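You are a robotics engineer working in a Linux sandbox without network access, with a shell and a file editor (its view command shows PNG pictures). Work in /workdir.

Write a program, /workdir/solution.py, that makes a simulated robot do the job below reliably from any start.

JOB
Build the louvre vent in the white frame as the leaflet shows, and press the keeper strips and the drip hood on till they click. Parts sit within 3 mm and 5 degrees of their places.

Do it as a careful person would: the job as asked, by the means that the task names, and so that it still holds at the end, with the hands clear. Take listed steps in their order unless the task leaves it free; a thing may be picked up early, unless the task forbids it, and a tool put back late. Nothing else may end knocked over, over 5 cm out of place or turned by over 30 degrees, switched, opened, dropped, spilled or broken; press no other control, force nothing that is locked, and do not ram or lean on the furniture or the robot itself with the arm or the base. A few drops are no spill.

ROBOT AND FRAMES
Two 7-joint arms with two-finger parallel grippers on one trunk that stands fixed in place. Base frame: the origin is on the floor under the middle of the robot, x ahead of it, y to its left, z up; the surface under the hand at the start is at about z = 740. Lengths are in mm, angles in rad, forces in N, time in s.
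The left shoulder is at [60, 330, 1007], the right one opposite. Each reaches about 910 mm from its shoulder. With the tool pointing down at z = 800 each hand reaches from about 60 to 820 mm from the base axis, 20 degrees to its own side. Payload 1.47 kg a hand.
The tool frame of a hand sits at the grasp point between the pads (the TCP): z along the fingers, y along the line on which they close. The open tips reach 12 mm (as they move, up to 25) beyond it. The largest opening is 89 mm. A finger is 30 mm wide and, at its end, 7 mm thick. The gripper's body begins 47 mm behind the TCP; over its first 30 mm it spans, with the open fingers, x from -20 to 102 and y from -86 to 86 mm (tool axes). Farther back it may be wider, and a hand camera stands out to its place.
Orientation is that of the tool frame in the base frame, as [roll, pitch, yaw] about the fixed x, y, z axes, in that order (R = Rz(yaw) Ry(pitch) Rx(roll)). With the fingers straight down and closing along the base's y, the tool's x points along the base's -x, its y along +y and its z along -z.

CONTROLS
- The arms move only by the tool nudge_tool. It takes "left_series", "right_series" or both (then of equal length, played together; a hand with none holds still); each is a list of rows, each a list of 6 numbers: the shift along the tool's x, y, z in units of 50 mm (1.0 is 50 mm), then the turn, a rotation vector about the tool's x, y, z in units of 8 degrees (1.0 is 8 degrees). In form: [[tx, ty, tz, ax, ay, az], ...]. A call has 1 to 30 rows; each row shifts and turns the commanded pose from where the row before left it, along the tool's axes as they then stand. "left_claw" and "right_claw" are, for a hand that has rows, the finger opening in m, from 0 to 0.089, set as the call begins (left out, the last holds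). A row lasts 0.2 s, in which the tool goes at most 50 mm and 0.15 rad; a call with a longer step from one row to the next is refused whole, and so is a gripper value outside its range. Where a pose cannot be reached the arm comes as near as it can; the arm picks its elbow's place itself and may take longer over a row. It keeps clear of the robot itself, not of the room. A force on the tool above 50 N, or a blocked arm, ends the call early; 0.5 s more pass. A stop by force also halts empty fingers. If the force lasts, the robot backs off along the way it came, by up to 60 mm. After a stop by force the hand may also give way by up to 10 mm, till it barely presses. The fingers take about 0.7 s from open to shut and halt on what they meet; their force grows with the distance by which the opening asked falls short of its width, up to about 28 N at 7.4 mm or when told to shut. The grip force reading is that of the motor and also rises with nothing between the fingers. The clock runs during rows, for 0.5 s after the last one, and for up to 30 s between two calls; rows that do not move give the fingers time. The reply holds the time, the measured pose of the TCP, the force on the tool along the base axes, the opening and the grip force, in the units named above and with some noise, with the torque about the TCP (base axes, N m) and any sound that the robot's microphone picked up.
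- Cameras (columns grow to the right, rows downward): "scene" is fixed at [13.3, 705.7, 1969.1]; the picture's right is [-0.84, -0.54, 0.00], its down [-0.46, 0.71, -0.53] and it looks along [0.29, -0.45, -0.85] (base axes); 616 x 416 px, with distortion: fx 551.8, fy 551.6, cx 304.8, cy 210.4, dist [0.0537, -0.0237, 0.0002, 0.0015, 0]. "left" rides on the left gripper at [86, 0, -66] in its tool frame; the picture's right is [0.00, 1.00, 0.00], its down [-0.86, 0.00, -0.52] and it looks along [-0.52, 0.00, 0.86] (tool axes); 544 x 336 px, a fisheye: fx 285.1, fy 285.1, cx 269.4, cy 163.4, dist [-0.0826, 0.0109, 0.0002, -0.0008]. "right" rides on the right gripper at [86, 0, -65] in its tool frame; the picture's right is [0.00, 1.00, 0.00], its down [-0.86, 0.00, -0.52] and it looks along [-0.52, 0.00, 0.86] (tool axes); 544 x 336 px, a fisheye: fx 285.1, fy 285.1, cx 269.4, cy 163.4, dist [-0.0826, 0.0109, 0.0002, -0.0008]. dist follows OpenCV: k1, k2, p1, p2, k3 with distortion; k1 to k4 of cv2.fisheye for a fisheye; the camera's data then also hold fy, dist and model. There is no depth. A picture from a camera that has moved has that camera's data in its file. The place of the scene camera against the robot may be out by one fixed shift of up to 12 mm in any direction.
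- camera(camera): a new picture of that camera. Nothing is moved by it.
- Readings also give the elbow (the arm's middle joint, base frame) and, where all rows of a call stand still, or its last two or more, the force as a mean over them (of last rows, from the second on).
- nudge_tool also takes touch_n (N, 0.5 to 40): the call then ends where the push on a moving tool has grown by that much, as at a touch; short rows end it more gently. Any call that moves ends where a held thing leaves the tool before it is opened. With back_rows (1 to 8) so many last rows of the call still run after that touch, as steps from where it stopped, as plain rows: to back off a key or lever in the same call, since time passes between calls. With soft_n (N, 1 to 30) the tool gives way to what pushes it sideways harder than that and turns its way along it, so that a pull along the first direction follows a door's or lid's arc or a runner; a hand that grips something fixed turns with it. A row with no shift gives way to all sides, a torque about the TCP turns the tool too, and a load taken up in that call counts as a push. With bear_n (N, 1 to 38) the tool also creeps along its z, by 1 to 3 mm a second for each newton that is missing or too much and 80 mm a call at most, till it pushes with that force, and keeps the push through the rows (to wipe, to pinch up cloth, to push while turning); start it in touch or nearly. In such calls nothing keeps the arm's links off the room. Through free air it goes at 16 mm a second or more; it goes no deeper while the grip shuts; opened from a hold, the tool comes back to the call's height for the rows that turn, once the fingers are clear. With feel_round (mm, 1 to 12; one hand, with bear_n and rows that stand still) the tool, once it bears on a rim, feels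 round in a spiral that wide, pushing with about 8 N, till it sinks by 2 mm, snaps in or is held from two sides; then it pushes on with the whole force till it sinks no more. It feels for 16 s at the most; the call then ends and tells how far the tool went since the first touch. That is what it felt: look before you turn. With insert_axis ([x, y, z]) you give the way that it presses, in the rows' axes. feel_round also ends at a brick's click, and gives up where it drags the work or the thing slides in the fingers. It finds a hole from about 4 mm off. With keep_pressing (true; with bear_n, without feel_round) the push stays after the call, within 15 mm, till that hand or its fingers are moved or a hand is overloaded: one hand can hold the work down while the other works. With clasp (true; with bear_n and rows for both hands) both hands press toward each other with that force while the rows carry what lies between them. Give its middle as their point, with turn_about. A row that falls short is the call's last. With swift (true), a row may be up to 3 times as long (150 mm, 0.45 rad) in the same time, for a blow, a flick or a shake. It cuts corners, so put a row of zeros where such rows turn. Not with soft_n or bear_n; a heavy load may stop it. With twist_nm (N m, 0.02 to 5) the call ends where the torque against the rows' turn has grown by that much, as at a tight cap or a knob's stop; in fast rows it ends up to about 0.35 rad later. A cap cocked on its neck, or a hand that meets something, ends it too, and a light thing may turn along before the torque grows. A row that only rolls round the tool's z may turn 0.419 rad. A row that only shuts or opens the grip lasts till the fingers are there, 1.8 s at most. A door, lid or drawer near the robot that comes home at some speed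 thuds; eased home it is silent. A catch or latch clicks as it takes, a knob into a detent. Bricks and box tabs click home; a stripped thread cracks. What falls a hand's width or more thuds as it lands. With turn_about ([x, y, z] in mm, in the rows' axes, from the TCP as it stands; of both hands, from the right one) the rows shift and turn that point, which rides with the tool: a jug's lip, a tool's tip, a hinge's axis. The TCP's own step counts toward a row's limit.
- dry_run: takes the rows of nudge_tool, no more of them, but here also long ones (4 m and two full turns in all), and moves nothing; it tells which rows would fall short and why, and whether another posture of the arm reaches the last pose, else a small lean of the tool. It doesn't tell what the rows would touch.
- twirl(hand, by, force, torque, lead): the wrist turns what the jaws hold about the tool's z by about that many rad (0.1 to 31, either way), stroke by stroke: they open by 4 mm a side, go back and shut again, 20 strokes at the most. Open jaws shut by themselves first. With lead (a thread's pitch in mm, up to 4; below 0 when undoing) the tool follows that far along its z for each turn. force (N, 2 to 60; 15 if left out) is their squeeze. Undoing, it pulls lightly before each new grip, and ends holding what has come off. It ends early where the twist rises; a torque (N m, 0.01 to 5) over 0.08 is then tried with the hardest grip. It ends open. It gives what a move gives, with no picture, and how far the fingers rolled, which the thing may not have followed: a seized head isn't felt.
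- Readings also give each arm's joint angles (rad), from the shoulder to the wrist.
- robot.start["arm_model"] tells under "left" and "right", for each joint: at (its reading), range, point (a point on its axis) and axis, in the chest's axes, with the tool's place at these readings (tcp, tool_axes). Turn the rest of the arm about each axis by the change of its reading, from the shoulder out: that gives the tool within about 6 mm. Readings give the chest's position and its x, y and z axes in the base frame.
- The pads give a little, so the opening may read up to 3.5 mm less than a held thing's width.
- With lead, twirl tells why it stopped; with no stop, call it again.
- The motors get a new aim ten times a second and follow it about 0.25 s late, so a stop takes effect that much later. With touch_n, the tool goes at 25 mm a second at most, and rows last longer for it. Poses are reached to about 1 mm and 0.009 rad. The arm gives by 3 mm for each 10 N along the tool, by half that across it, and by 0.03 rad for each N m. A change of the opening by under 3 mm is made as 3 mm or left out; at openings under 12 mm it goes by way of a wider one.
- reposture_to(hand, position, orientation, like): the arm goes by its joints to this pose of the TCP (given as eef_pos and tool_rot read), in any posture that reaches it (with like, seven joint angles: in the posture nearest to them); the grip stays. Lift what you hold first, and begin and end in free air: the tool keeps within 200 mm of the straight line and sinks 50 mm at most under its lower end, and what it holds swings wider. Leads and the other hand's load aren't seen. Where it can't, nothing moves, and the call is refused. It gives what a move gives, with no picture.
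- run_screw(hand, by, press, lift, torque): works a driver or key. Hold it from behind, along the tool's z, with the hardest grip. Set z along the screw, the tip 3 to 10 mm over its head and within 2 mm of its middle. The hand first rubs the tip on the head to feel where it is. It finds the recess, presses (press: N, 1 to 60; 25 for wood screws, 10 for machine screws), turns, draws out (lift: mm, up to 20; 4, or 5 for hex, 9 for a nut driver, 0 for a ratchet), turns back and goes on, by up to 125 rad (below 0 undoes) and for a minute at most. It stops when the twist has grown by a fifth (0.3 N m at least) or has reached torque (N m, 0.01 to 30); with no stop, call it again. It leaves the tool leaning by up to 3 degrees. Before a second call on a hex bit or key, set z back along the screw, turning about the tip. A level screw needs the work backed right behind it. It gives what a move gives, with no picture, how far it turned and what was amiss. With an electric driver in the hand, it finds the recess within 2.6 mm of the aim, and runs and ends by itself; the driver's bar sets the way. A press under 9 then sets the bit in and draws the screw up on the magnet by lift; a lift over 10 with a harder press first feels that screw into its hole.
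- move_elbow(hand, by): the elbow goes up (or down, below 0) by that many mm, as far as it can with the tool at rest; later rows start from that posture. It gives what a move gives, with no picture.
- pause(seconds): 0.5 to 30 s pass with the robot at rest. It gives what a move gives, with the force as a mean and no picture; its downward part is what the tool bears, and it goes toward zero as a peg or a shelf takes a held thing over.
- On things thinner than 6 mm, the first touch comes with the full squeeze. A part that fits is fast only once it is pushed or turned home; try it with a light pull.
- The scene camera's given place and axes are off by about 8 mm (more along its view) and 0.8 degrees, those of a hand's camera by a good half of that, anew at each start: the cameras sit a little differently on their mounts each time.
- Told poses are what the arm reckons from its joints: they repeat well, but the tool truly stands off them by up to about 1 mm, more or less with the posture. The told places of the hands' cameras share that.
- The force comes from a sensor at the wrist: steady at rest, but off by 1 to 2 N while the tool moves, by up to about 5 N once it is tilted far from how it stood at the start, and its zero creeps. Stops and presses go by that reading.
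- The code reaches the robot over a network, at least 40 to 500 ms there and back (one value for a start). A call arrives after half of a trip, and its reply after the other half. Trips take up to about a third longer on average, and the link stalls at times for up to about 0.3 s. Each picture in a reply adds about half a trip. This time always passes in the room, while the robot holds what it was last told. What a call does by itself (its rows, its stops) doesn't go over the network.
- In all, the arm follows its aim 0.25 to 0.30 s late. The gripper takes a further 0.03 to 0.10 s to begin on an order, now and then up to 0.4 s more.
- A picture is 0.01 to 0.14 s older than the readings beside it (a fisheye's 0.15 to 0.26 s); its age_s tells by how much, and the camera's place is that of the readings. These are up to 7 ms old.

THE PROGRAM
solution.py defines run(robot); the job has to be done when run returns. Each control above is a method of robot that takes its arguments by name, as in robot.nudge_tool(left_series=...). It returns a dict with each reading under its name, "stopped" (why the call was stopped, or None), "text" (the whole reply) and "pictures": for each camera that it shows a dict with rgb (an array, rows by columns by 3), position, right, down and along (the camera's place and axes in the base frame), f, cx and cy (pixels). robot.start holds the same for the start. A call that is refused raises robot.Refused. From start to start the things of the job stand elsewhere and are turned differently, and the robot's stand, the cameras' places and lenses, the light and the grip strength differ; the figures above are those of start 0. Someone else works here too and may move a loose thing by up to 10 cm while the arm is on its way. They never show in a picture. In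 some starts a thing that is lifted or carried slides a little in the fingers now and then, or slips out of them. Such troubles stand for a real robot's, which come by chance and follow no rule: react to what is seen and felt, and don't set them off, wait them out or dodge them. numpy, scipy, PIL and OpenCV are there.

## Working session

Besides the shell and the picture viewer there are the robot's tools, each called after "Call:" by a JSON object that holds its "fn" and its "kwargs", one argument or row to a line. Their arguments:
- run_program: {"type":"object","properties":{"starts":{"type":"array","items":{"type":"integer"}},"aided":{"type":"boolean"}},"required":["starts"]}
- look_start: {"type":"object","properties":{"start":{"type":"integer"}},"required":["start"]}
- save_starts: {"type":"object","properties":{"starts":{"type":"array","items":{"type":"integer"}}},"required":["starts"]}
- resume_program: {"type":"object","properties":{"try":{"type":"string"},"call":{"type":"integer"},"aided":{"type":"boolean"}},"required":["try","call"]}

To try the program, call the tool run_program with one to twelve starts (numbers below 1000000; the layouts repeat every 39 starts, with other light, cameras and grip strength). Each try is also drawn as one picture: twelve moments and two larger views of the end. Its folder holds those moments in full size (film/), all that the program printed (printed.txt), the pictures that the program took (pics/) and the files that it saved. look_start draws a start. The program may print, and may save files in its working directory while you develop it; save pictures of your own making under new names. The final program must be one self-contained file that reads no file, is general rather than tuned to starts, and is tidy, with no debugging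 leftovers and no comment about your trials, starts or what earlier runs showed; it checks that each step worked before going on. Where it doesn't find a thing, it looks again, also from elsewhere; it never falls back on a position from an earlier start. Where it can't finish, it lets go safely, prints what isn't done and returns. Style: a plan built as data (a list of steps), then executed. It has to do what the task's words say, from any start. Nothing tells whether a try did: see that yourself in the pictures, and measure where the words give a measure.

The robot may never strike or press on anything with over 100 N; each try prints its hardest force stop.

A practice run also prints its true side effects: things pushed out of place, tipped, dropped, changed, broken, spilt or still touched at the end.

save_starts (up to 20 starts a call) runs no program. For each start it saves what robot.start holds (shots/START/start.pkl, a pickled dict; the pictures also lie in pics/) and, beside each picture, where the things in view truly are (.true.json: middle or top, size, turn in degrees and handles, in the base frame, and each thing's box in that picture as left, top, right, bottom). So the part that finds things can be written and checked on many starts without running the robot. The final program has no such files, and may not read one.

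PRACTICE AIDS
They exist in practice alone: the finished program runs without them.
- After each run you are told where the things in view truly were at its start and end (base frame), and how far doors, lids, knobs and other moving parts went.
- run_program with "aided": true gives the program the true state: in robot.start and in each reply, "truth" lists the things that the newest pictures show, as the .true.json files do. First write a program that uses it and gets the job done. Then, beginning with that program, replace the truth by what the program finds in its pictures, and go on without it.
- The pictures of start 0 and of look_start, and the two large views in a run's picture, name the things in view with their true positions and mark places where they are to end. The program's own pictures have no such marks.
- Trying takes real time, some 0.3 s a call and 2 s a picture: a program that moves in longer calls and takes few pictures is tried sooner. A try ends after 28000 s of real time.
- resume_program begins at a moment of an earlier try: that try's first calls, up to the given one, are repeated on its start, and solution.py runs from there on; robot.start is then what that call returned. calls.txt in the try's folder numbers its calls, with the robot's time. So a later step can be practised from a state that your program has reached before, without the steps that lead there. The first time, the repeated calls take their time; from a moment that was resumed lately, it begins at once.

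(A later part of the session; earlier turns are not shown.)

```bash
cd /workdir && cat src/b_vision.py
```

```text
# ---------------------------------------------------------------- pictures

class Shot:
    """A picture of a hand's camera. Its pose follows the hand's mount as that is refined."""

    def __init__(self, hand, picture, tool, gap):
        self.hand, self.tool = hand, tool
        self.rgb = picture['rgb'].astype(np.float32)
        self.focal = np.array([picture['f'], picture['fy']])
        self.centre = np.array([picture['cx'], picture['cy']])
        self.lens = np.r_[picture['dist'][3::-1], 1]
        rows, columns = np.indices(self.rgb.shape[:2])
        covered = (np.hypot(columns - self.centre[0], rows - self.centre[1]) > 266).astype(np.uint8)
        for corners in hand_prisms(gap)[:7]:
            outline = self.pixels(moved(inv(hand.mount), corners.reshape(-1, 3)))
            cv2.fillConvexPoly(covered, cv2.convexHull(outline.astype(np.int32)), 1)
        covered[[0, -1]] = covered[:, [0, -1]] = 1
        margin = 7 if hand.calibrated else 35
        covered[4:-4, 4:-4] = cv2.dilate(covered[4:-4, 4:-4], np.ones((margin, margin), np.uint8))
        self.clear = 1 - cv2.dilate(covered, np.ones((3, 3), np.uint8))

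    @property
    def camera(self):
        return self.tool @ self.hand.mount

    def pixels(self, points):
        """Where points that are given in the camera's axes appear."""
        radius = np.hypot(points[..., 0], points[..., 1]) + 1e-9
        angle = np.minimum(np.arctan2(radius, points[..., 2]), 1.5)
        scale = angle * np.polyval(self.lens, angle * angle) / radius
        return self.centre + self.focal * points[..., :2] * scale[..., None]

    def project(self, points):
        return self.pixels(moved(inv(self.camera), points))

    def shows(self, pixels):
        column = np.clip(pixels[..., 0].round().astype(int), 0, self.clear.shape[1] - 1)
        row = np.clip(pixels[..., 1].round().astype(int), 0, self.clear.shape[0] - 1)
        return self.clear[row, column] > 0


def sample(image, pixels, smooth=cv2.INTER_LINEAR):
    pixels = pixels.astype(np.float32)
    return cv2.remap(image, pixels[..., 0], pixels[..., 1], smooth)


def table_colour(shot, height):
    """The commonest colour over the middle of the table."""
    grid = np.stack(np.meshgrid(np.arange(380, 900, 14.0), np.arange(-300, 700, 14.0), [height]), -1)[:, :, 0]
    pixels = shot.project(grid)
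    colours = sample(shot.rgb, pixels)[shot.shows(pixels)] + 4
    if len(colours) < 20:
        return np.median(shot.rgb.reshape(-1, 3), 0)
    colours = colours[::1 + len(colours) // 600]
    tone = np.c_[np.log(colours).mean(1) / 0.1, np.log(colours[:, 0] / colours[:, 2]) / 0.04]
    alike = norm(tone[:, None] - tone, axis=2) < 1
    return np.median(colours[alike[alike.sum(1).argmax()]], 0)


# ---------------------------------------------------------------- fitting a shape to edges

def visible_edges(shot, shape, view, blockers):
    """Indices, pixels and image normals of the edge points in sight; view is the shape's pose in the camera."""
    pixels = shot.pixels(moved(view, shape.points))
    along = shot.pixels(moved(view, shape.points + shape.tangents)) - pixels
    index = np.flatnonzero(shot.shows(pixels) & (norm(along, axis=1) > 0.15))
    index = index[~shape.hides(shape.points[index], inv(view)[:3, 3])]
    for thing in blockers:
        to_thing = inv(thing.pose) @ shot.camera
        index = index[~thing.kind.hull.hides(moved(to_thing @ view, shape.points[index]), to_thing[:3, 3])]
    return index, pixels[index], unit(along[index, ::-1] * [-1, 1])


def nearest_edges(shot, pixels, normals, width):
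    """For each pixel: how far along its normal the likeliest edge lies, and that edge's contrast."""
    steps = np.arange(-int(2.5 * width) - 3, int(2.5 * width) + 3.1, 0.5)
    line = pixels[:, None] + normals[:, None] * steps[:, None]
    sideways = normals[:, None, ::-1] * [-1, 1]
    profile = sum(sample(shot.rgb, line + k * sideways, cv2.INTER_CUBIC) for k in (-1.5, -0.5, 0.5, 1.5)) / 4
    light = np.maximum(profile, 0) ** 2.2
    slope = norm(light[:, 4:] - light[:, :-4] + light[:, 3:-1] - light[:, 1:-3], axis=2)
    slope /= 11.4 * np.maximum(profile.mean((1, 2)), 20)[:, None] ** 1.2
    before, here, after, steps = slope[:, :-2], slope[:, 1:-1], slope[:, 2:], steps[3:-3]
    merit = (here >= before) * (here > after) * np.sqrt(here) * np.exp(-0.5 * (steps / width) ** 2)
    best = np.arange(len(pixels)), merit.argmax(1)
    bend = np.minimum(before[best] - 2 * here[best] + after[best], -1e-6)
    offsets = steps[best[1]] + 0.5 * np.clip(0.5 * (before[best] - after[best]) / bend, -1, 1)
    return offsets, here[best] * (merit[best] > 0) * (abs(offsets) < 2.5 * width)


def unambiguous(pixels, normals, offsets, reach):
    """Rules out matches that could as well belong to a neighbouring edge of the shape."""
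    across = normals @ pixels.T - (normals * pixels).sum(1)[:, None]
    tangents = normals[:, ::-1] * [-1, 1]
    beside = abs(tangents @ pixels.T - (tangents * pixels).sum(1)[:, None]) < reach[:, None]
    rivals = beside & (abs(normals @ normals.T) > 0.9) & (abs(across) > 0.25)
    return ~(rivals & ((abs(across - offsets[:, None]) < abs(offsets)[:, None]) | (abs(across) < 1.5))).any(1)


@dataclass
class Fit:
    values: np.ndarray
    doubt: np.ndarray
    support: float
    count: int


def fit_edges(shots, shape, view, spread, widths, blockers=()):
    """Finds the values for which view(values, shot), the shape's pose in the camera, fits the pictures' edges.

    spread tells how far from zero each value is expected, widths how far (px) each round searches.
    """
    spread = np.array(spread, float)
    values, probes = np.zeros(len(spread)), np.eye(len(spread)) * 0.01
    for width in widths:
        slopes, misses, weights, found, count = [np.zeros((0, len(spread)))], [[]], [[]], 0, 0
        for shot in shots:
            pose = view(values, shot)
            index, pixels, normals = visible_edges(shot, shape, pose, blockers)
            if len(index) == 0:
                continue
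            points = shape.points[index]
            offsets, contrast = nearest_edges(shot, pixels, normals, width)
            found += ((abs(offsets) < 1) * np.minimum(contrast / 6, 1)).sum()
            count += len(index)
            reach = 0.6 * shape.spacing * shot.focal[0] / norm(moved(pose, points), axis=1)
            used = (contrast > 2) & unambiguous(pixels, normals, offsets, reach)
            shifts = np.array([shot.pixels(moved(view(values + probe, shot), points)) - pixels for probe in probes])
            slopes.append((shifts * normals).sum(2).T[used] / 0.01)
            misses.append(offsets[used])
            weights.append(np.minimum(contrast[used] / 10, 1) ** 2)
        slopes, misses, weights = np.vstack(slopes), np.concatenate(misses), np.concatenate(weights)
        step = np.zeros(len(spread))
        for scale in np.array([3, 2, 1.5, 1, 1, 1]) * max(0.3, width / 3):
            weighted = slopes.T * weights / (1 + ((misses - slopes @ step) / scale) ** 2)
            stiffness = weighted @ slopes + np.diag(0.25 / spread ** 2)
            step = np.linalg.solve(stiffness, weighted @ misses - 0.25 * values / spread ** 2)
        values = values + step
    return Fit(values, 0.5 * np.sqrt(np.diag(inv(stiffness))), found / max(count, 1), count)


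def slide(values):
    return shift(*values[:2]) @ turn('z', values[2])


def fit_on_plane(shots, shape, pose, blockers, widths=(3, 1.5, 1, 0.7)):
    """Refines the place and heading of a shape; gives the pose and the fit."""
    fit = fit_edges(shots, shape, lambda values, shot: inv(shot.camera) @ pose @ slide(values),
                    (20, 20, 8), widths, blockers)
    return pose @ slide(fit.values), fit


def slid_along(shots, shape, pose, blockers, reach=60):
    """The pose, shifted along the shape's length to where its edges show best."""
    offsets = np.arange(-reach, reach + 0.5)
    score = -0.002 * abs(offsets)
    for shot in shots:
        view = inv(shot.camera) @ pose
        index, _, normals = visible_edges(shot, shape, view, blockers)
        if len(index):
            pixels = shot.pixels(moved(view, shape.points[index] + np.outer(offsets, [1, 0, 0])[:, None]))
            before, after = sample(shot.rgb, pixels - normals), sample(shot.rgb, pixels + normals)
            contrast = np.minimum(norm(after - before, axis=2) / (norm(after + before, axis=2) + 60), 0.1)
            crosswise = abs(shape.tangents[index, 0]) < 0.9
            score += np.where(shot.shows(pixels), contrast, contrast[reach]) @ np.where(crosswise, 30, 5)
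    return pose @ shift(offsets[score.argmax()])


def calibrate(hands, shots, shape, pose):
    """Refines the frame's pose together with the mounts of the cameras; gives the pose and the fit."""
    def mount(values, hand):
        first = 4 + 6 * hands.index(hand)
        return hand.mount @ motion(values[first:first + 6])

    def placed(values):
        return pose @ slide(values) @ shift(z=values[3])

    fit = fit_edges(shots, shape, lambda values, shot: inv(shot.tool @ mount(values, shot.hand)) @ placed(values),
                    [10, 10, 2, 1] + [5, 5, 5, 1, 1, 1] * len(hands), (6, 4, 3, 2, 1.5, 1, 0.7, 0.7))
    for hand in hands:
        hand.mount = mount(fit.values, hand)
    return placed(fit.values), fit
```

```bash
cd /workdir && cat src/c_find.py
```

```text
# ---------------------------------------------------------------- the things of the job

def ramp(value, none, full):
    return np.clip((value - none) / (full - none), 0, 1)


def blueness(rgb):
    return (rgb[..., 2] - rgb[..., 0]) / (rgb.mean(-1) + 0.1)


COLOURS = {  # from 0 to 1, of colours that are given as multiples of the table's
    'red': lambda rgb: ramp(rgb[..., 0] / (rgb[..., 1] + 0.05), 1.3, 1.8),
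    'white': lambda rgb: ramp(rgb.mean(-1), 1.0, 1.25),
    'paper': lambda rgb: ramp(blueness(rgb), 0.0, 0.06) * ramp(rgb.mean(-1), 0.7, 0.9),
    'black': lambda rgb: ramp(rgb[..., 0], 0.8, 0.5) * ramp(blueness(rgb), -0.2, 0),
    'bluish': lambda rgb: ramp(rgb[..., 2] - rgb[..., 0], -0.05, 0.1) * ramp(rgb[..., 0], 1.0, 0.8),
    'blue': lambda rgb: ramp(blueness(rgb), 0.02, 0.2) * ramp(rgb[..., 2], 0.35, 0.65),
}


@dataclass(eq=False)
class Kind:
    name: str
    shape: Shape          # what its edges look like
    hull: Shape           # what it hides and is in the way of
    colour: str
    level: float          # the height of the face by which it is found
    patches: list         # rectangles (x0, x1, y0, y1) that have the colour, seen from above
    feet: tuple = (0,)    # heights at which it may stand, on the table or in a rack
    symmetric: bool = True


def bar(length, width, height, edges_above=-math.inf):
    return Shape([box(-length / 2, length / 2, -width / 2, width / 2, 0, height)], 4, edges_above)


FRAME = Kind('frame', frame_shape(), frame_shape(), 'red', 34.7, [(-127, -114, -55, 55)], symmetric=False)
LEAFLET = Kind('leaflet', Shape([prism([(0, 0), (0.2, 0), (142.2, 265), (142, 265)], 0, -210, 210)], 10),
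               Shape([prism([(-8, 0), (290, 0), (150, 272), (132, 272)], 0, -220, 220)], 12),
               'paper', 0, [(-205, 205, 3, 12)], symmetric=False)
SCREEN = Kind('screen', screen_shape(), Shape([box(-106, 106, -78, 78, 0, 5), box(-1.5, 1.5, -20, 20, 5, 17)]),
              'blue', 5, [(-103, 103, 71, 75), (-103, 103, -75, -71), (-2, 2, -70, 70)])
COMB = Kind('comb', comb_shape(), bar(213, 12, COMB_HEIGHT), 'black', COMB_HEIGHT, [(-104, 104, -4, 4)], (0, 4), False)
SLAT = Kind('slat', bar(188, 3, 38, 17), bar(188, 3, 38), 'bluish', 38, [(-92, 92, 0, 0)], (5,))
KEEPER = Kind('keeper strip', bar(212, 19, 12.4), bar(212, 19, 12.4), 'white', 12.4, [(-104, 104, -7, 7)])
HOOD = Kind('drip hood', hood_shape(), hood_shape(), 'blue', 14.7, [(-71, 71, -10, 7)], symmetric=False)


@dataclass(eq=False)
class Thing:
    kind: Kind
    pose: np.ndarray
    merit: float = 0.0

    def distance(self, points):
        return self.kind.hull.distance(moved(inv(self.pose), points))

    def outline(self):
        return moved(self.pose, self.kind.hull.points)


def overhead_view(shots, grid, table):
    """At each point of a level grid: the mean colour, in multiples of the table's, and the mean edge.

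    An edge is a complex number: its strength, up to 1, at twice the angle of its normal.
    """
    colours, edges, weights = 0, 0, 1e-6
    for shot in shots:
        pixels, sight = shot.project(grid), shot.camera[:3, 3] - grid
        weight = shot.shows(pixels) * (300 * sight[..., 2] / (sight ** 2).sum(-1)) ** 3
        colour = sample(shot.rgb, pixels) / table_colour(shot, table)
        tone = np.log(colour + 0.15)
        slope = (cv2.Sobel(tone, -1, 1, 0) + 1j * cv2.Sobel(tone, -1, 0, 1)) ** 2
        colours = colours + weight[..., None] * colour
        edges = edges + weight * slope.sum(-1) / (abs(slope).sum(-1) + 0.15)
        weights = weights + weight
    return colours / weights[..., None], edges / weights


def likely_poses(kind, shots, area, table, others, grain=2.0):
    """Yields scores and poses, best first, at which the kind's top face shows its colour and its edges."""
    x0, x1, y0, y1 = area
    grid = np.stack(np.meshgrid(np.arange(x0, x1, grain), np.arange(y0, y1, grain), [table]), -1)[:, :, 0]
    colours, edges = overhead_view(shots, grid + [0, 0, kind.level + np.mean(kind.feet)], table)
    colours = COLOURS[kind.colour](colours)
    for thing in others:
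        local, hull = moved(inv(thing.pose), grid)[..., :2], thing.kind.hull
        colours[((local > hull.low[:2]) & (local < hull.high[:2])).all(-1)] = 0
    level = (abs(kind.shape.points[:, 2] - kind.level) < 0.5) & (abs(kind.shape.tangents[:, 2]) < 0.01)
    rim, tangents = kind.shape.points[level], kind.shape.tangents[level]
    face = np.array([(x, y, 0) for x0, x1, y0, y1 in kind.patches
                     for x in np.linspace(x0, x1, 9) for y in np.linspace(y0, y1, 5)])
    margin = int(2 * norm(rim, axis=1).max() / grain) + 4
    colours, edges = np.pad(colours, margin), np.pad(edges, margin)
    best, angles = np.zeros(colours.shape), np.zeros(colours.shape)
    coloured = np.flatnonzero(colours > 0.25)
    for angle in np.arange(0, 180 if kind.symmetric else 360, 2.0):
        turned = turn('z', angle)
        to_face, to_rim = [(moved(turned, points) / grain).round().astype(int) @ [1, colours.shape[1], 0]
                           for points in (face, rim)]
        cells = coloured - to_face[len(face) // 2]
        cells = cells[colours.take(cells[:, None] + to_face[::6]).mean(1) > 0.35]
        normals = -(moved(turned, tangents) @ [1, 1j, 0]) ** 2
        score = (edges.take(cells[:, None] + to_rim) @ normals.conj()).real / len(rim)
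        score *= colours.take(cells[:, None] + to_face).mean(1)
        better = score > best.flat[cells]
        best.flat[cells[better]], angles.flat[cells[better]] = score[better], angle
    best, angles = best[margin:-margin, margin:-margin], angles[margin:-margin, margin:-margin]
    while best.max() > 0.1:
        peak = np.unravel_index(best.argmax(), best.shape)
        pose = shift(*grid[peak]) @ turn('z', angles[peak])
        yield best[peak], pose
        best[(abs(moved(inv(pose), grid)[..., :2]) < kind.shape.high[:2] * [1, 0.5] + 8).all(-1)] = 0


def best_shots(shots, point, count=6):
    """The pictures that show the point largest."""
    showing = [shot for shot in shots if shot.shows(shot.project(point + np.eye(3) * 40)).any()]
    return sorted(showing, key=lambda shot: norm(shot.camera[:3, 3] - point))[:count]


def search(kind, count, shots, area, table, others):
    """Up to so many things of a kind within the area, the surest first, that stand clear of the others."""
    found = []
    for score, seed in itertools.islice(likely_poses(kind, shots, area, table, others), 2 * count + 3):
        near = best_shots(shots, seed[:3, 3])
        flips = (0, 180) if kind in (COMB, HOOD) else (0,)
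        trials = [fit_on_plane(near, kind.shape, seed @ shift(z=foot) @ turn('z', flip), others)
                  for foot in kind.feet for flip in flips]
        pose, fit = max(trials, key=lambda trial: trial[1].support)
        pose, fit = fit_on_plane(near, kind.shape, slid_along(near, kind.shape, pose, others), others, (1.5, 1, 0.7))
        found.append(Thing(kind, pose, math.sqrt(score) * fit.support * min(1, fit.count / 60)))
        found[-1].info = (score, fit.support, fit.count)
    kept = []
    for thing in sorted(found, key=lambda thing: -thing.merit):
        if all((other.distance(thing.outline()) < -0.5).mean() < 0.03 for other in [*others, *kept]):
            kept.append(thing)
    return kept
```

```bash
cd /workdir && cat dev/kin0.py dev/lib0.py dev/arm0.py
```

```text
UPPER=np.array([52.5,0,293.]); FORE=np.array([-77.5,0,342.5]); WRIST=np.array([-76.,0,97.]); TOOL=149.8
LO=np.array([-3.054,-2.024,-3.054,-0.052,-3.054,-1.658,-3.054]); HI=np.array([3.054,2.059,3.054,3.159,3.054,3.106,3.054])
SH={'left':np.array([60,330,1007.]),'right':np.array([60,-330,1007.])}
SG={'left':np.array([-1,1,-1,1,-1,1,-1.]),'right':np.ones(7)}
def Rz(a):
    a=np.asarray(a,float);c,s,o,z=np.cos(a),np.sin(a),np.ones_like(a),np.zeros_like(a)
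    return np.stack([c,-s,z,s,c,z,z,z,o],-1).reshape(a.shape+(3,3))
def Ry(a):
    a=np.asarray(a,float);c,s,o,z=np.cos(a),np.sin(a),np.ones_like(a),np.zeros_like(a)
    return np.stack([c,z,s,z,o,z,-s,z,c],-1).reshape(a.shape+(3,3))
def fk(h,q):
    q=np.asarray(q,float)*SG[h]
    R3=Rz(q[...,0])@Ry(q[...,1])@Rz(q[...,2]); E=SH[h]+R3@UPPER
    R4=R3@Ry(q[...,3]); W=E+R4@FORE
    R6=R4@Rz(q[...,4])@Ry(q[...,5]); R=R6@Rz(q[...,6]+np.pi)
    return W+R6@WRIST+R[...,2]*TOOL,R,E,W
def wrap(a): return (a+np.pi)%(2*np.pi)-np.pi
def ik_all(h,p,R,n=240):
    q7=np.linspace(-3.05,3.05,n)
    R6=R@Rz(-q7-np.pi); d=p-R[:,2]*TOOL-R6@WRIST-SH[h]
    a,b=np.linalg.norm(UPPER),np.linalg.norm(FORE)
    c=((d**2).sum(1)-a*a-b*b)/(2*a*b)
    q4=math.atan2(UPPER[0],UPPER[2])-math.atan2(FORE[0],FORE[2])+np.arccos(np.clip(c,-1,1))
    d4=Ry(-q4)@UPPER+FORE; d6=np.einsum('nji,nj->ni',R6,d)
    s5=-d6[:,1]/d4[:,0]; ok=(abs(c)<1)&(abs(s5)<1)
    q7,R6,q4,d4,d6,s5=[v[ok] for v in (q7,R6,q4,d4,d6,s5)]
    out=[]
    for q5 in (np.arcsin(s5),wrap(np.pi-np.arcsin(s5))):
        q6=wrap(np.arctan2(np.cos(q5)*d4[:,0],d4[:,2])-np.arctan2(d6[:,0],d6[:,2]))
        R3=R6@Ry(-q6)@Rz(-q5)@Ry(-q4)
        for s in (1,-1):
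            q2=s*np.arccos(np.clip(R3[:,2,2],-1,1))
            q1=np.arctan2(s*R3[:,1,2],s*R3[:,0,2]); q3=np.arctan2(s*R3[:,2,1],-s*R3[:,2,0])
            out.append(np.stack([q1,q2,q3,q4,q5,q6,q7],1))
    q=np.concatenate(out)*SG[h]
    return q[((q>LO)&(q<HI)).all(1)]
def cost(h,q):
    _,_,E,W=fk(h,q)
    m=np.minimum(q-LO,HI-q)
    return (np.maximum(0,0.5-m)**2).sum(-1)*20+0.3*q[...,2]**2+0.3*q[...,4]**2+0.1*q[...,0]**2+(np.maximum(0,1200-E[...,2])/150)**2+3*np.maximum(0,0.9-q[...,3])
def best(h,p,R):
    q=ik_all(h,np.asarray(p,float),R)
    if not len(q): return None
    return q[np.argmin(cost(h,q))]
def repo(b,h,p,R,q=None):
    if q is None: q=best(h,p,R)
    if q is None: print('NO IK',p); return None
    t=b.last['time_s']
    try:
        rep=b.upd(b.r.reposture_to(hand=h,position=[float(v) for v in p],orientation=[float(v) for v in Rot.from_matrix(R).as_euler('xyz')],like=[float(v) for v in q]))
    except b.r.Refused as e:
        print('refused',p,q,e); return None
    p1,R1=b.pose(h)
    print(h,'repo',np.array(p),'err',p1-p,'rot',np.degrees(Rot.from_matrix(R1@R.T).as_rotvec()),'q',q,'dq',np.array(rep[h+'_joint angles'])-q,rep['stopped'],'dt %.1f'%(rep['time_s']-t))
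    return rep
def view(b,h,tgt,az,el,d,roll=0):
    R=rz(az)@ry(-(58.9-el))@DOWN
    al=R@np.array([-0.516,0,0.8566])
    R=Rot.from_rotvec(al*math.radians(roll)).as_matrix()@R
    p=np.array(tgt,float)-al*d-R@CAM
    p0,R0=b.pose(h)
    up=np.array([0,0,max(0,930-p[2])])
    q=best(h,p,R)
    if q is None: print('NOIK',tgt,az,el); return
    if p0[2]<925: b.go(h,[p0[0],p0[1],930],quiet=True)
    qs=ik_all(h,p+up,R)
    if not len(qs): print('NOIK2'); return
    if repo(b,h,p+up,R,qs[np.argmin(((qs-q)**2).sum(1))]) is None: return
    if up[2]>0: b.go(h,p,R,quiet=True)
    b.upd(b.r.pause(seconds=0.8))
    pic=b.pic(h)
    b.views.append(dict(h=h,pic=pic,pose=b.pose(h),q=b.last[h+'_joint angles'],tag=(tgt,az,el,d),gap=b.last[h+'_finger_gap']))
Bot.views=[]
import numpy as np, math, pickle, os
from scipy.spatial.transform import Rotation as Rot
np.set_printoptions(precision=2, suppress=True, linewidth=160)
def rz(a): return Rot.from_euler('z',a,degrees=True).as_matrix()
def ry(a): return Rot.from_euler('y',a,degrees=True).as_matrix()
def rx(a): return Rot.from_euler('x',a,degrees=True).as_matrix()
DOWN=np.diag([-1.,1.,-1.])
class Bot:
    def __init__(s,robot):
        s.r=robot; s.last=dict(robot.start); s.n=0
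    def upd(s,rep):
        s.last.update(rep); s.n+=1
        ex=[l for l in rep['text'].split('\n') if l.strip() and not l.startswith(('left_','right_','time_s','chest','left joints','right joints','stopped in row','stops so far'))]
        if ex: print('      TEXT',rep['time_s'],ex)
        return rep
    def pose(s,h):
        return np.array(s.last[h+'_eef_pos'],float), Rot.from_euler('xyz',s.last[h+'_tool_rot']).as_matrix()
    def rows(s,p0,R0,p1,R1,step=45,turn=0.14,nmin=1):
        rv=Rot.from_matrix(R0.T@R1).as_rotvec()
        n=max(nmin,int(math.ceil(np.linalg.norm(p1-p0)/step)),int(math.ceil(np.linalg.norm(rv)/turn)))
        out=[];R=R0
        dR=Rot.from_rotvec(rv/n).as_matrix()
        for i in range(n):
            out.append([float(v) for v in list(R.T@(p1-p0)/n/50)+list(rv/n/math.radians(8))])
            R=R@dR
        return out
    def go(s,h,p,R=None,claw=None,step=45,turn=0.14,still=0,quiet=False,**kw):
        p0,R0=s.pose(h)
        if R is None: R=R0
        p=np.array(p,float)
        rows=s.rows(p0,R0,p,R,step,turn)+[[0.]*6]*still
        while rows:
            a={h+'_series':rows[:30]}; rows=rows[30:]
            if claw is not None: a[h+'_claw']=claw/1000
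            rep=s.upd(s.r.nudge_tool(**a,**kw))
            if rep['stopped']: break
        p1,R1=s.pose(h)
        if not quiet: print(h,'go',p,'err',p1-p,'rot',np.degrees(Rot.from_matrix(R1@R.T).as_rotvec()),'F',rep[h+'_ft_force'],'gap',rep[h+'_finger_gap'],rep['stopped'],'t',rep['time_s'])
        return rep
    def claw(s,h,mm,n=1):
        rep=s.upd(s.r.nudge_tool(**{h+'_series':[[0.]*6]*n,h+'_claw':mm/1000}))
        print(h,'claw',mm,'gap',rep[h+'_finger_gap'],'grip',rep[h+'_grip_force'],'F',rep[h+'_ft_force'],rep['stopped'])
        return rep
    def pic(s,c):
        rep=s.r.camera(camera=c); s.last.update({k:v for k,v in rep.items() if k!='pictures'})
        return rep['pictures'][c]
CAM=np.array([86,0,-65.5])
def look(b,h,tgt,az,el,d,claw=None):
    """camera looks along azimuth az (0=+x), el degrees below level"""
    R=rz(az)@ry(-(58.9-el))@DOWN
    al=R@np.array([-0.516,0,0.8566])
    cam=np.array(tgt,float)-al*d
    p=cam-R@CAM
    p0,R0=b.pose(h)
    zs=max(p[2],p0[2],900)
    if p0[2]<zs-1: b.go(h,[p0[0],p0[1],zs],quiet=True)
    b.go(h,[p[0],p[1],zs],R,quiet=True,claw=claw)
    b.go(h,p,R,still=1)
    print('   j',b.last[h+'_joint angles'])
    return b.pic(h)
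def shift(x=0.,y=0.,z=0.):
    T=np.eye(4); T[:3,3]=x,y,z; return T
def turn(axis,deg):
    T=np.eye(4); T[:3,:3]=Rot.from_euler(axis,deg,degrees=True).as_matrix(); return T
inv=np.linalg.inv
TDOWN=turn('y',180)
def tip(gap): return 12+math.sqrt(55**2-(35.465-(89-gap)/2)**2)-42.04
class Arm:
    def __init__(s,b,h): s.b=b; s.h=h; s.aim=s.pose
    @property
    def pose(s):
        p,R=s.b.pose(s.h); T=np.eye(4); T[:3,:3]=R; T[:3,3]=p; return T
    def rd(s,k): return np.array(s.b.last[s.h+'_'+k])
    def err(s,T=None):
        T=s.aim if T is None else T; P=s.pose
        return np.r_[P[:3,3]-T[:3,3],np.degrees(Rot.from_matrix(P[:3,:3]@T[:3,:3].T).as_rotvec())]
    def say(s,tag,rep,T=None):
        txt=[l for l in rep['text'].split('\n') if 'sound' in l.lower() or 'click' in l.lower() or 'thud' in l.lower() or 'hear' in l.lower()]
        print(s.h[0],tag,'p',s.pose[:3,3],'e',s.err(T),'F',s.rd('ft_force'),'M',s.rd('torque'),'g',s.rd('finger_gap'),s.rd('grip_force'),(rep['stopped'] or '')[:70],txt or '')
    def go(s,T,claw=None,step=40,rot=0.12,still=0,tag=None,**kw):
        A=s.aim; rows=s.b.rows(A[:3,3],A[:3,:3],T[:3,3],T[:3,:3],step,rot)+[[0.]*6]*still
        while rows:
            a={s.h+'_series':rows[:30]}; rows=rows[30:]
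            if claw is not None: a[s.h+'_claw']=claw/1000
            rep=s.b.upd(s.b.r.nudge_tool(**a,**kw))
            if rep['stopped']: break
        s.aim=T.copy()
        if rep['stopped']:
            if "row's line" in rep['stopped']:
                d=T[:3,3]-A[:3,3]; f=np.clip((s.pose[:3,3]-A[:3,3])@d/(d@d+1e-9),0,1); s.aim[:3,3]=A[:3,3]+f*d
                s.aim[:3,:3]=A[:3,:3]@Rot.from_rotvec(f*Rot.from_matrix(A[:3,:3].T@T[:3,:3]).as_rotvec()).as_matrix()
            else: s.aim=s.pose
        if tag: s.say(tag,rep,T)
        return rep
    def claw(s,mm,n=1,tag='claw'):
        rep=s.b.upd(s.b.r.nudge_tool(**{s.h+'_series':[[0.]*6]*n,s.h+'_claw':mm/1000}))
        if tag: s.say(tag,rep)
        return rep
    def rest(s,t=0.6,tag=None):
        rep=s.b.upd(s.b.r.pause(seconds=t))
        if tag: s.say(tag,rep)
    def jump(s,T,near=None):
        q=best(s.h,T[:3,3],T[:3,:3])
        if near is not None:
            q0=best(s.h,near[:3,3],near[:3,:3]); qs=ik_all(s.h,T[:3,3],T[:3,:3]); q=qs[np.argmin(((qs-q0)**2).sum(1))]
        rep=s.b.upd(s.b.r.reposture_to(hand=s.h,position=[float(v) for v in T[:3,3]],orientation=[float(v) for v in Rot.from_matrix(T[:3,:3]).as_euler('xyz')],like=[float(v) for v in q]))
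        s.aim=T.copy()
        if rep['stopped'] or abs(s.err()).max()>2: s.say('jump',rep)
    def rise(s,z=900):
        if s.aim[2,3]<z: s.go(shift(z=z-s.aim[2,3])@s.aim)
    def over(s,T,z=900):
        s.rise(z); s.jump(shift(z=max(0,z-T[2,3]))@T,T)
    def snap(s,tag):
        s.rest(); pic=s.b.pic(s.h); o='left' if s.h=='right' else 'right'
        s.b.views.append(dict(h=s.h,pic=pic,pose=s.b.pose(s.h),tag=tag,gap=s.b.last[s.h+'_finger_gap'],other=s.b.pose(o),ogap=s.b.last[o+'_finger_gap']))
        pickle.dump(s.b.views,open('views.pkl','wb'))
    def watch(s,tgt,az,el,d):
        R=rz(az)@ry(-(58.9-el))@DOWN; al=R@np.array([-0.516,0,0.8566]); T=np.eye(4); T[:3,:3]=R; T[:3,3]=np.array(tgt,float)-al*d-R@CAM
        s.over(T); s.go(T)
```

```bash
cd /workdir && cat dev/e12.py dev/e10.py tmp/common.py tmp/t7.py dev/pv.py
```

```text
def run(robot):
    b=Bot(robot); A={h:Arm(b,h) for h in ('left','right')}; things={}
    def shot(a,tag):
        a.rest(); rep=b.r.camera(camera=a.h); t=rep['truth']; t=t['things'] if isinstance(t,dict) else t
        for x in t: things[x['name'],tuple(x['centre'])]=x
        b.views.append(dict(h=a.h,pic=rep['pictures'][a.h],pose=b.pose(a.h),tag=tag,gap=b.last[a.h+'_finger_gap']))
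    def cam(pos,az,fwd):
        T=turn('z',az)@turn('y',31-fwd)@TDOWN; T[:3,3]=np.array(pos)-T[:3,:3]@CAM; return T
    park={'left':shift(300,560,1080)@turn('z',-40)@TDOWN,'right':shift(300,-560,1080)@turn('z',40)@TDOWN}
    def jump(a,T):
        if best(a.h,T[:3,3],T[:3,:3]) is None: print('noik',a.h,T[:3,3]); return False
        try: a.jump(T); return True
        except robot.Refused as e: print('refused',a.h,T[:3,3],e)
    jump(A['right'],park['right'])
    for h,ys in (('left',(430,170)),('right',(-100,-380))):
        a=A[h]
        for y in ys:
            for x,f in ((430,12),(590,28)):
                if jump(a,cam((x,y,1140),0 if abs(y)<200 else -20*np.sign(y),f)): shot(a,'survey')
        if h=='left':
            S=[t['centre'] for t in things.values() if t['name']=='louvre slat']; F=np.array([np.median([s[0] for s in S])+44.5,np.median([s[1] for s in S])-270,770])
        s=1 if h=='left' else -1
        for az,fwd,d in ((0,20,290),(-s*50,35,290),(-s*100,30,290),(s*45,25,290),(-s*80,50,300),(-s*150,5,290)):
            al=rz(az)@np.array([math.sin(math.radians(fwd)),0,-math.cos(math.radians(fwd))])
            T=cam(F-al*d,az,fwd+6)
            if jump(a,T): shot(a,'calib')
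        jump(a,park[h])
    pickle.dump(b.views,open('views.pkl','wb')); pickle.dump(list(things.values()),open('things.pkl','wb'))
def truth(b,h,name):
    rep=b.r.camera(camera=h); t=rep['truth']
    t=t['things'] if isinstance(t,dict) else t
    return [x for x in t if x['name']==name]
def run(robot):
    b=Bot(robot); L=Arm(b,'left'); R=Arm(b,'right')
    R.over(shift(690,-260,900)@TDOWN)
    for pre,roll,pitch,ask in [(7,0,0,22),(7,0,0,22),(12,0,0,22),(12,0,0,22),(18,0,0,22),(18,0,0,22),(1,0,45,22),(1,0,45,22),(1,0,58,22),(1,0,58,22),(1,5,0,19),(1,5,0,19),(1,10,0,17),(1,10,0,17),(1,18,0,14),(1,18,0,14),(1,25,0,12),(1,25,0,12)]:
        t=truth(b,'right','drip hood')[0]
        if t['centre'][2]!=747: print('flipped',t); break
        P=shift(*t['centre'][:2],740)@turn('z',t['yaw']); fl=0 if P[0,0]>0 else 180
        a=math.radians(roll); op=31 if roll==0 else 30
        G=shift(0,-12.5-3+op/2*math.cos(a),(op/2+6)*math.sin(a))@turn('x',roll)@turn('z',fl)@shift(0,0,15*math.sin(math.radians(pitch)))@turn('y',-pitch)@shift(0,0,tip(op))@TDOWN
        A=P@G
        if roll>12: A=A@shift(y=0)
        R.over(A,860)
        R.go(shift(z=18)@A,claw=op,still=2); R.go(shift(z=-4)@A,touch_n=2.5,step=3); z=R.pose[2,3]
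        if roll:
            R.go(shift(z=z-R.aim[2,3]-((op-ask-3)/2*math.sin(a)))@P@shift(y=-(op-ask-3)/2*math.cos(a)*0)@inv(P)@R.aim,claw=ask+6,still=2)
        R.go(shift(z=-pre)@R.aim,still=2); F=R.rd('ft_force'); z1=R.pose[2,3]; R.claw(ask,tag=None); g=R.rd('finger_gap'),R.rd('grip_force'); z2=R.pose[2,3]
        R.go(shift(z=5+z2-R.aim[2,3])@R.aim,step=5); R.rest(); out=[(float(R.rd('finger_gap')),float(R.rd('grip_force')))]
        if R.rd('grip_force')>5:
            for i in range(2): R.rest(10); out.append((float(R.rd('finger_gap')),float(R.rd('grip_force'))))
            R.snap((pre,roll,pitch))
        print(pre,roll,pitch,'touch %.1f %.1f %.1f'%(z-A[2,3],z1-z,z2-z),F,g[0],g[1],'->',out)
        R.go(shift(z=-10)@R.aim,touch_n=2.5,step=3); R.claw(31,tag=None)
        R.go(shift(z=30)@A); R.rest()
import pickle,glob,time,sys,os
for f in sorted(glob.glob('/workdir/src/[abc]_*.py')): exec(compile(open(f).read(),f,'exec'))
exec(open('/workdir/dev/pv.py').read())
np.set_printoptions(precision=2,suppress=True,linewidth=170)
lay=pickle.load(open('/workdir/tmp/lay.pkl','rb'))
M0=np.eye(4); M0[:3,:3]=np.array([[0,1,0],[-0.8566,0,-0.5159],[-0.5159,0,0.8566]]).T; M0[:3,3]=86.5,0,-66.4
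class H:
    def __init__(s): s.mount=M0.copy(); s.calibrated=False
def load(s):
    V=pickle.load(open(f'/workdir/runs/021_start{s}/views.pkl','rb')); hands={'left':H(),'right':H()}; out=[]
    for v in V:
        T=np.eye(4); T[:3,3]=v['pose'][0]; T[:3,:3]=v['pose'][1]
        sh=Shot(hands[v['h']],v['pic'],T,v['gap']); sh.tag=v['tag']; out.append(sh)
    return list(hands.values()),out
def true_frame(s):
    S=[t['centre'] for t in lay[s%39] if t['name']=='louvre slat']; return shift(np.median([s[0] for s in S])+44,np.median([s[1] for s in S])-270,740)
STARTS=(0,4,7,9,15,18,22,26,29,30,32,38)
def truth(s,kind):
    nm={'screen':'insect screen','comb':'black slat comb','slat':'louvre slat','keeper strip':'white keeper strip','drip hood':'drip hood','leaflet':'leaflet'}
    if kind is FRAME: return [true_frame(s)@shift(1)]
    T=lay[s%39]
    if kind is LEAFLET: T=[t for t in pickle.load(open(f'/workdir/runs/021_start{s}/things.pkl','rb')) if t['name']=='leaflet' and -200<t['centre'][1]<400]
    out=[]
    for t in T:
        if t['name']==nm[kind.name]:
            P=shift(*t['centre'][:2],t['foot_top_z'][0])@turn('z',t['yaw']+(90 if kind in(SCREEN,COMB,KEEPER) else 0))
            out.append(P@shift(0,-96.5) if kind is LEAFLET else P)
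    return out
def err(s,kind,P):
    best=None
    for T in truth(s,kind):
        for f in ((0,180) if kind in (SCREEN,SLAT,KEEPER) else (0,)):
            d=difference(T@turn('z',f),P)[[0,1,2,5]]
            if best is None or norm(d)<norm(best): best=d
    return best if best is not None else np.full(4,999.)
def calibrated(s):
    cal=pickle.load(open('/workdir/tmp/cal.pkl','rb')); hands,shots=load(s)
    for h,m in zip(hands,cal[s][1]): h.mount=m
    return hands,shots,cal[s][0]
AREA=(240,1080,-640,700)
def draw(sh,things,sc=1.5,gam=0.8):
    im=cv2.resize((255*(sh.rgb/255)**gam).astype(np.uint8),None,fx=sc,fy=sc,interpolation=cv2.INTER_CUBIC)
    for t in things:
        idx,px,n=visible_edges(sh,t.kind.shape,inv(sh.camera)@t.pose,())
        for p in px: cv2.circle(im,tuple(np.round(((p+.5)*sc-.5)*8).astype(int)),6,(255,0,255),-1,cv2.LINE_AA,3)
    return np.ascontiguousarray(im[::-1,::-1])
exec(open('/workdir/tmp/common.py').read())
for s in (map(int,sys.argv[1:]) if len(sys.argv)>1 else STARTS):
    hands,shots,F=calibrated(s); known=[Thing(FRAME,F)]; print('start',s)
    area=(F[0,3]-215,1080,-640,700)
    for kind,n in ((LEAFLET,1),(SCREEN,1),(COMB,2),(KEEPER,2),(HOOD,1),(SLAT,7)):
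        t=time.time(); C=search(kind,n,shots,area,740,known); known+=C[:n]; out=[]
        for i,c in enumerate(C[:n+2]):
            e=err(s,kind,c.pose); out.append(('| ' if i==n else '')+'%.2f'%c.merit+('' if kind is SLAT and i<n else '[%.2f %.2f %d]'%c.info)+(('*' if norm(e)<2.5 else '*(%.0f,%.0f,%.0f,%.0f)'%tuple(e)) if norm(e)<60 else ' X'))
        print('  ',kind.name[:6],'%.1fs'%(time.time()-t),' '.join(out))
def grid(img,o1,o2,s,step,d1=1,d2=1,gam=1.0):
    img=(255*(img/255.)**gam).astype(np.uint8).copy(); h,w=img.shape[:2]
    for k in range(-2000,2000,step):
        x=int(round((k-o1)*s*d1)); y=int(round((k-o2)*s*d2))
        if 0<=x<w: cv2.line(img,(x,0),(x,8),(255,255,0),1); cv2.putText(img,str(k),(x-10,20),0,0.35,(255,255,0),1)
        if 0<=y<h: cv2.line(img,(0,y),(8,y),(255,255,0),1); cv2.putText(img,str(k),(10,y+4),0,0.35,(255,255,0),1)
    for k in range(-2000,2000,step):
        for m in range(-2000,2000,step):
            x=int(round((k-o1)*s*d1)); y=int(round((m-o2)*s*d2))
            if 0<=x<w and 0<=y<h: img[y,x]=(255,0,255)
    return img
def save(name,img): cv2.imwrite(name,np.ascontiguousarray(img[...,::-1]))
def stack(rows):
    rows=[[r] if not isinstance(r,list) else r for r in rows]
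    out=[]
    for r in rows:
        H=max(m.shape[0] for m in r); out.append(np.hstack([np.pad(m,((0,H-m.shape[0]),(0,2),(0,0))) for m in r]))
    W=max(m.shape[1] for m in out)
    return np.vstack([np.pad(m,((0,2),(0,W-m.shape[1]),(0,0))) for m in out])
```

```bash
cd /workdir && cat dev/e8.py dev/e9.py | head -220; ls runs
```

```text
FR=shift(565.5,135,740)
def slat(L,R,x,k,look=False,dx=0,dy=0):
    G=shift(z=38-14+tip(3))@TDOWN
    A=shift(x,405,745)@turn('z',90)@G
    M=FR@shift(-91.7+27*k+dx,dy,59.9)@turn('y',-35)@turn('z',90)
    L.over(A,880); L.go(shift(z=20)@A,claw=14,still=2); L.go(A,touch_n=4,step=5,tag='down'); L.claw(0,tag=None)
    L.go(shift(z=25)@A,step=10); L.rest(tag='up')
    if look: L.snap('slat held')
    L.over(M@shift(z=8)@G,880); L.go(M@shift(z=8)@G,tag='above')
    if look: R.snap('slat above'); L.snap('slat above')
    L.go(M@shift(z=-50 if k else -30)@G,touch_n=3,step=3,tag='in'); L.rest(tag='rest'); print('  depth',(inv(M)@L.pose@inv(G))[:3,3])
    if look: R.snap('slat in')
    L.claw(10); L.go(L.aim@shift(z=-50))
    if look: R.snap('slat free')
def run(robot):
    b=Bot(robot); L=Arm(b,'left'); R=Arm(b,'right')
    L.over(shift(611,405,900)@TDOWN); R.watch((590,135,800),90,25,260)
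    for i,k in enumerate(range(6,-1,-1)):
        slat(L,R,611-30*i,k,k in (6,0))
    L.over(shift(565,135,930)@TDOWN); L.snap('all')
FR=shift(565.5,135,740)
def press(A,T,z0,n=14):
    for i in range(n):
        rep=A.go(shift(z=-z0-i*1.5)@T,still=2)
        print('   cmd %.1f'%(-z0-i*1.5),'z %.2f'%(A.pose[2,3]-T[2,3]),A.rd('ft_force'),A.rd('torque'),rep['stopped'] or '')
        if A.rd('ft_force')[2]>30: break
def keeper(L,R,x,y,yaw,side):
    G=shift(z=4+tip(19))@TDOWN
    A=shift(x,y,740)@turn('z',yaw+90)@G
    M=FR@shift(0.3,88.5*side,59.9)@G
    L.over(A,880); L.go(shift(z=20)@A,claw=34,still=2); L.go(A,touch_n=4,step=5,tag='down'); L.claw(0,tag=None)
    L.go(shift(z=25)@A,step=10); L.rest(tag='up')
    L.over(M,880); L.go(shift(z=8)@M,tag='above')
    L.go(shift(z=-12)@M,touch_n=3,step=2,tag='in'); L.rest(tag='rest'); print('  depth',(L.pose-M)[:3,3])
    press(L,M,(M-L.aim)[2,3])
    L.claw(30); L.rise()
def run(robot):
    b=Bot(robot); L=Arm(b,'left'); R=Arm(b,'right')
    keeper(L,R,660,409,6,1)
    L.over(shift(400,400,950)@TDOWN)
    def c(t,o):
        G=shift(o,0,1.5+15*abs(math.sin(math.radians(t))))@turn('y',t)@shift(z=tip(25))@TDOWN
        return G,[best('right',T[:3,3],T[:3,:3]) for T in (P@G,Q@G)]
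    P=shift(746,-222,740)@turn('z',14); Q=FR@shift(108.5+7.6,0,59)@turn('z',-90)
    for t in (0,10,20,30,40):
        for o in (0,20,40): print(t,o,[q is not None for q in c(t,o)[1]],end='; ')
    # relay
    G=shift(0,0,1.5+tip(25))@TDOWN
    A=P@G; R.over(A); R.go(shift(z=20)@A,claw=42,still=2); R.snap('hood pre'); R.go(A,touch_n=4,step=5,tag='down'); R.claw(0)
    R.go(shift(z=25)@A,step=10); R.rest(tag='up'); R.snap('hood held')
    P=shift(560,-130,740)@turn('z',-90)
    A=P@G; R.over(A); R.go(shift(z=10)@A); R.go(shift(z=-3)@A,touch_n=3,step=3,tag='set'); R.claw(42); R.over(shift(400,-330,950)@TDOWN)
    L.over(A); L.go(shift(z=20)@A,claw=42,still=2); L.snap('hood pre'); L.go(A,touch_n=4,step=5,tag='down'); L.claw(0)
    L.go(shift(z=25)@A,step=10); L.rest(tag='up'); L.snap('hood held')
    M=Q@G; L.over(M); L.go(shift(z=8)@M,tag='above'); R.watch((674,135,800),60,25,220); R.snap('above'); L.snap('above')
    L.go(shift(z=-15)@M,touch_n=3,step=2,tag='in'); L.rest(tag='rest'); print('  depth',(L.pose-M)[:3,3]); R.snap('touch')
    press(L,M,(M-L.aim)[2,3],20); R.snap('pressed')
    L.claw(40); L.rise(); R.snap('free')
002_start1
004_start0
005_start0
006_start0
007_start1
008_start1
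009_start1
010_start1
011_start1
012_start1
013_start1
014_start1
015_start1
016_start1
017_start1
018_start1
018_start6
019_start1
019_start6
020_start1
020_start3
020_start5
020_start8
021_start0
021_start15
021_start18
021_start22
021_start26
021_start29
021_start30
021_start32
021_start38
021_start4
021_start7
021_start9
```

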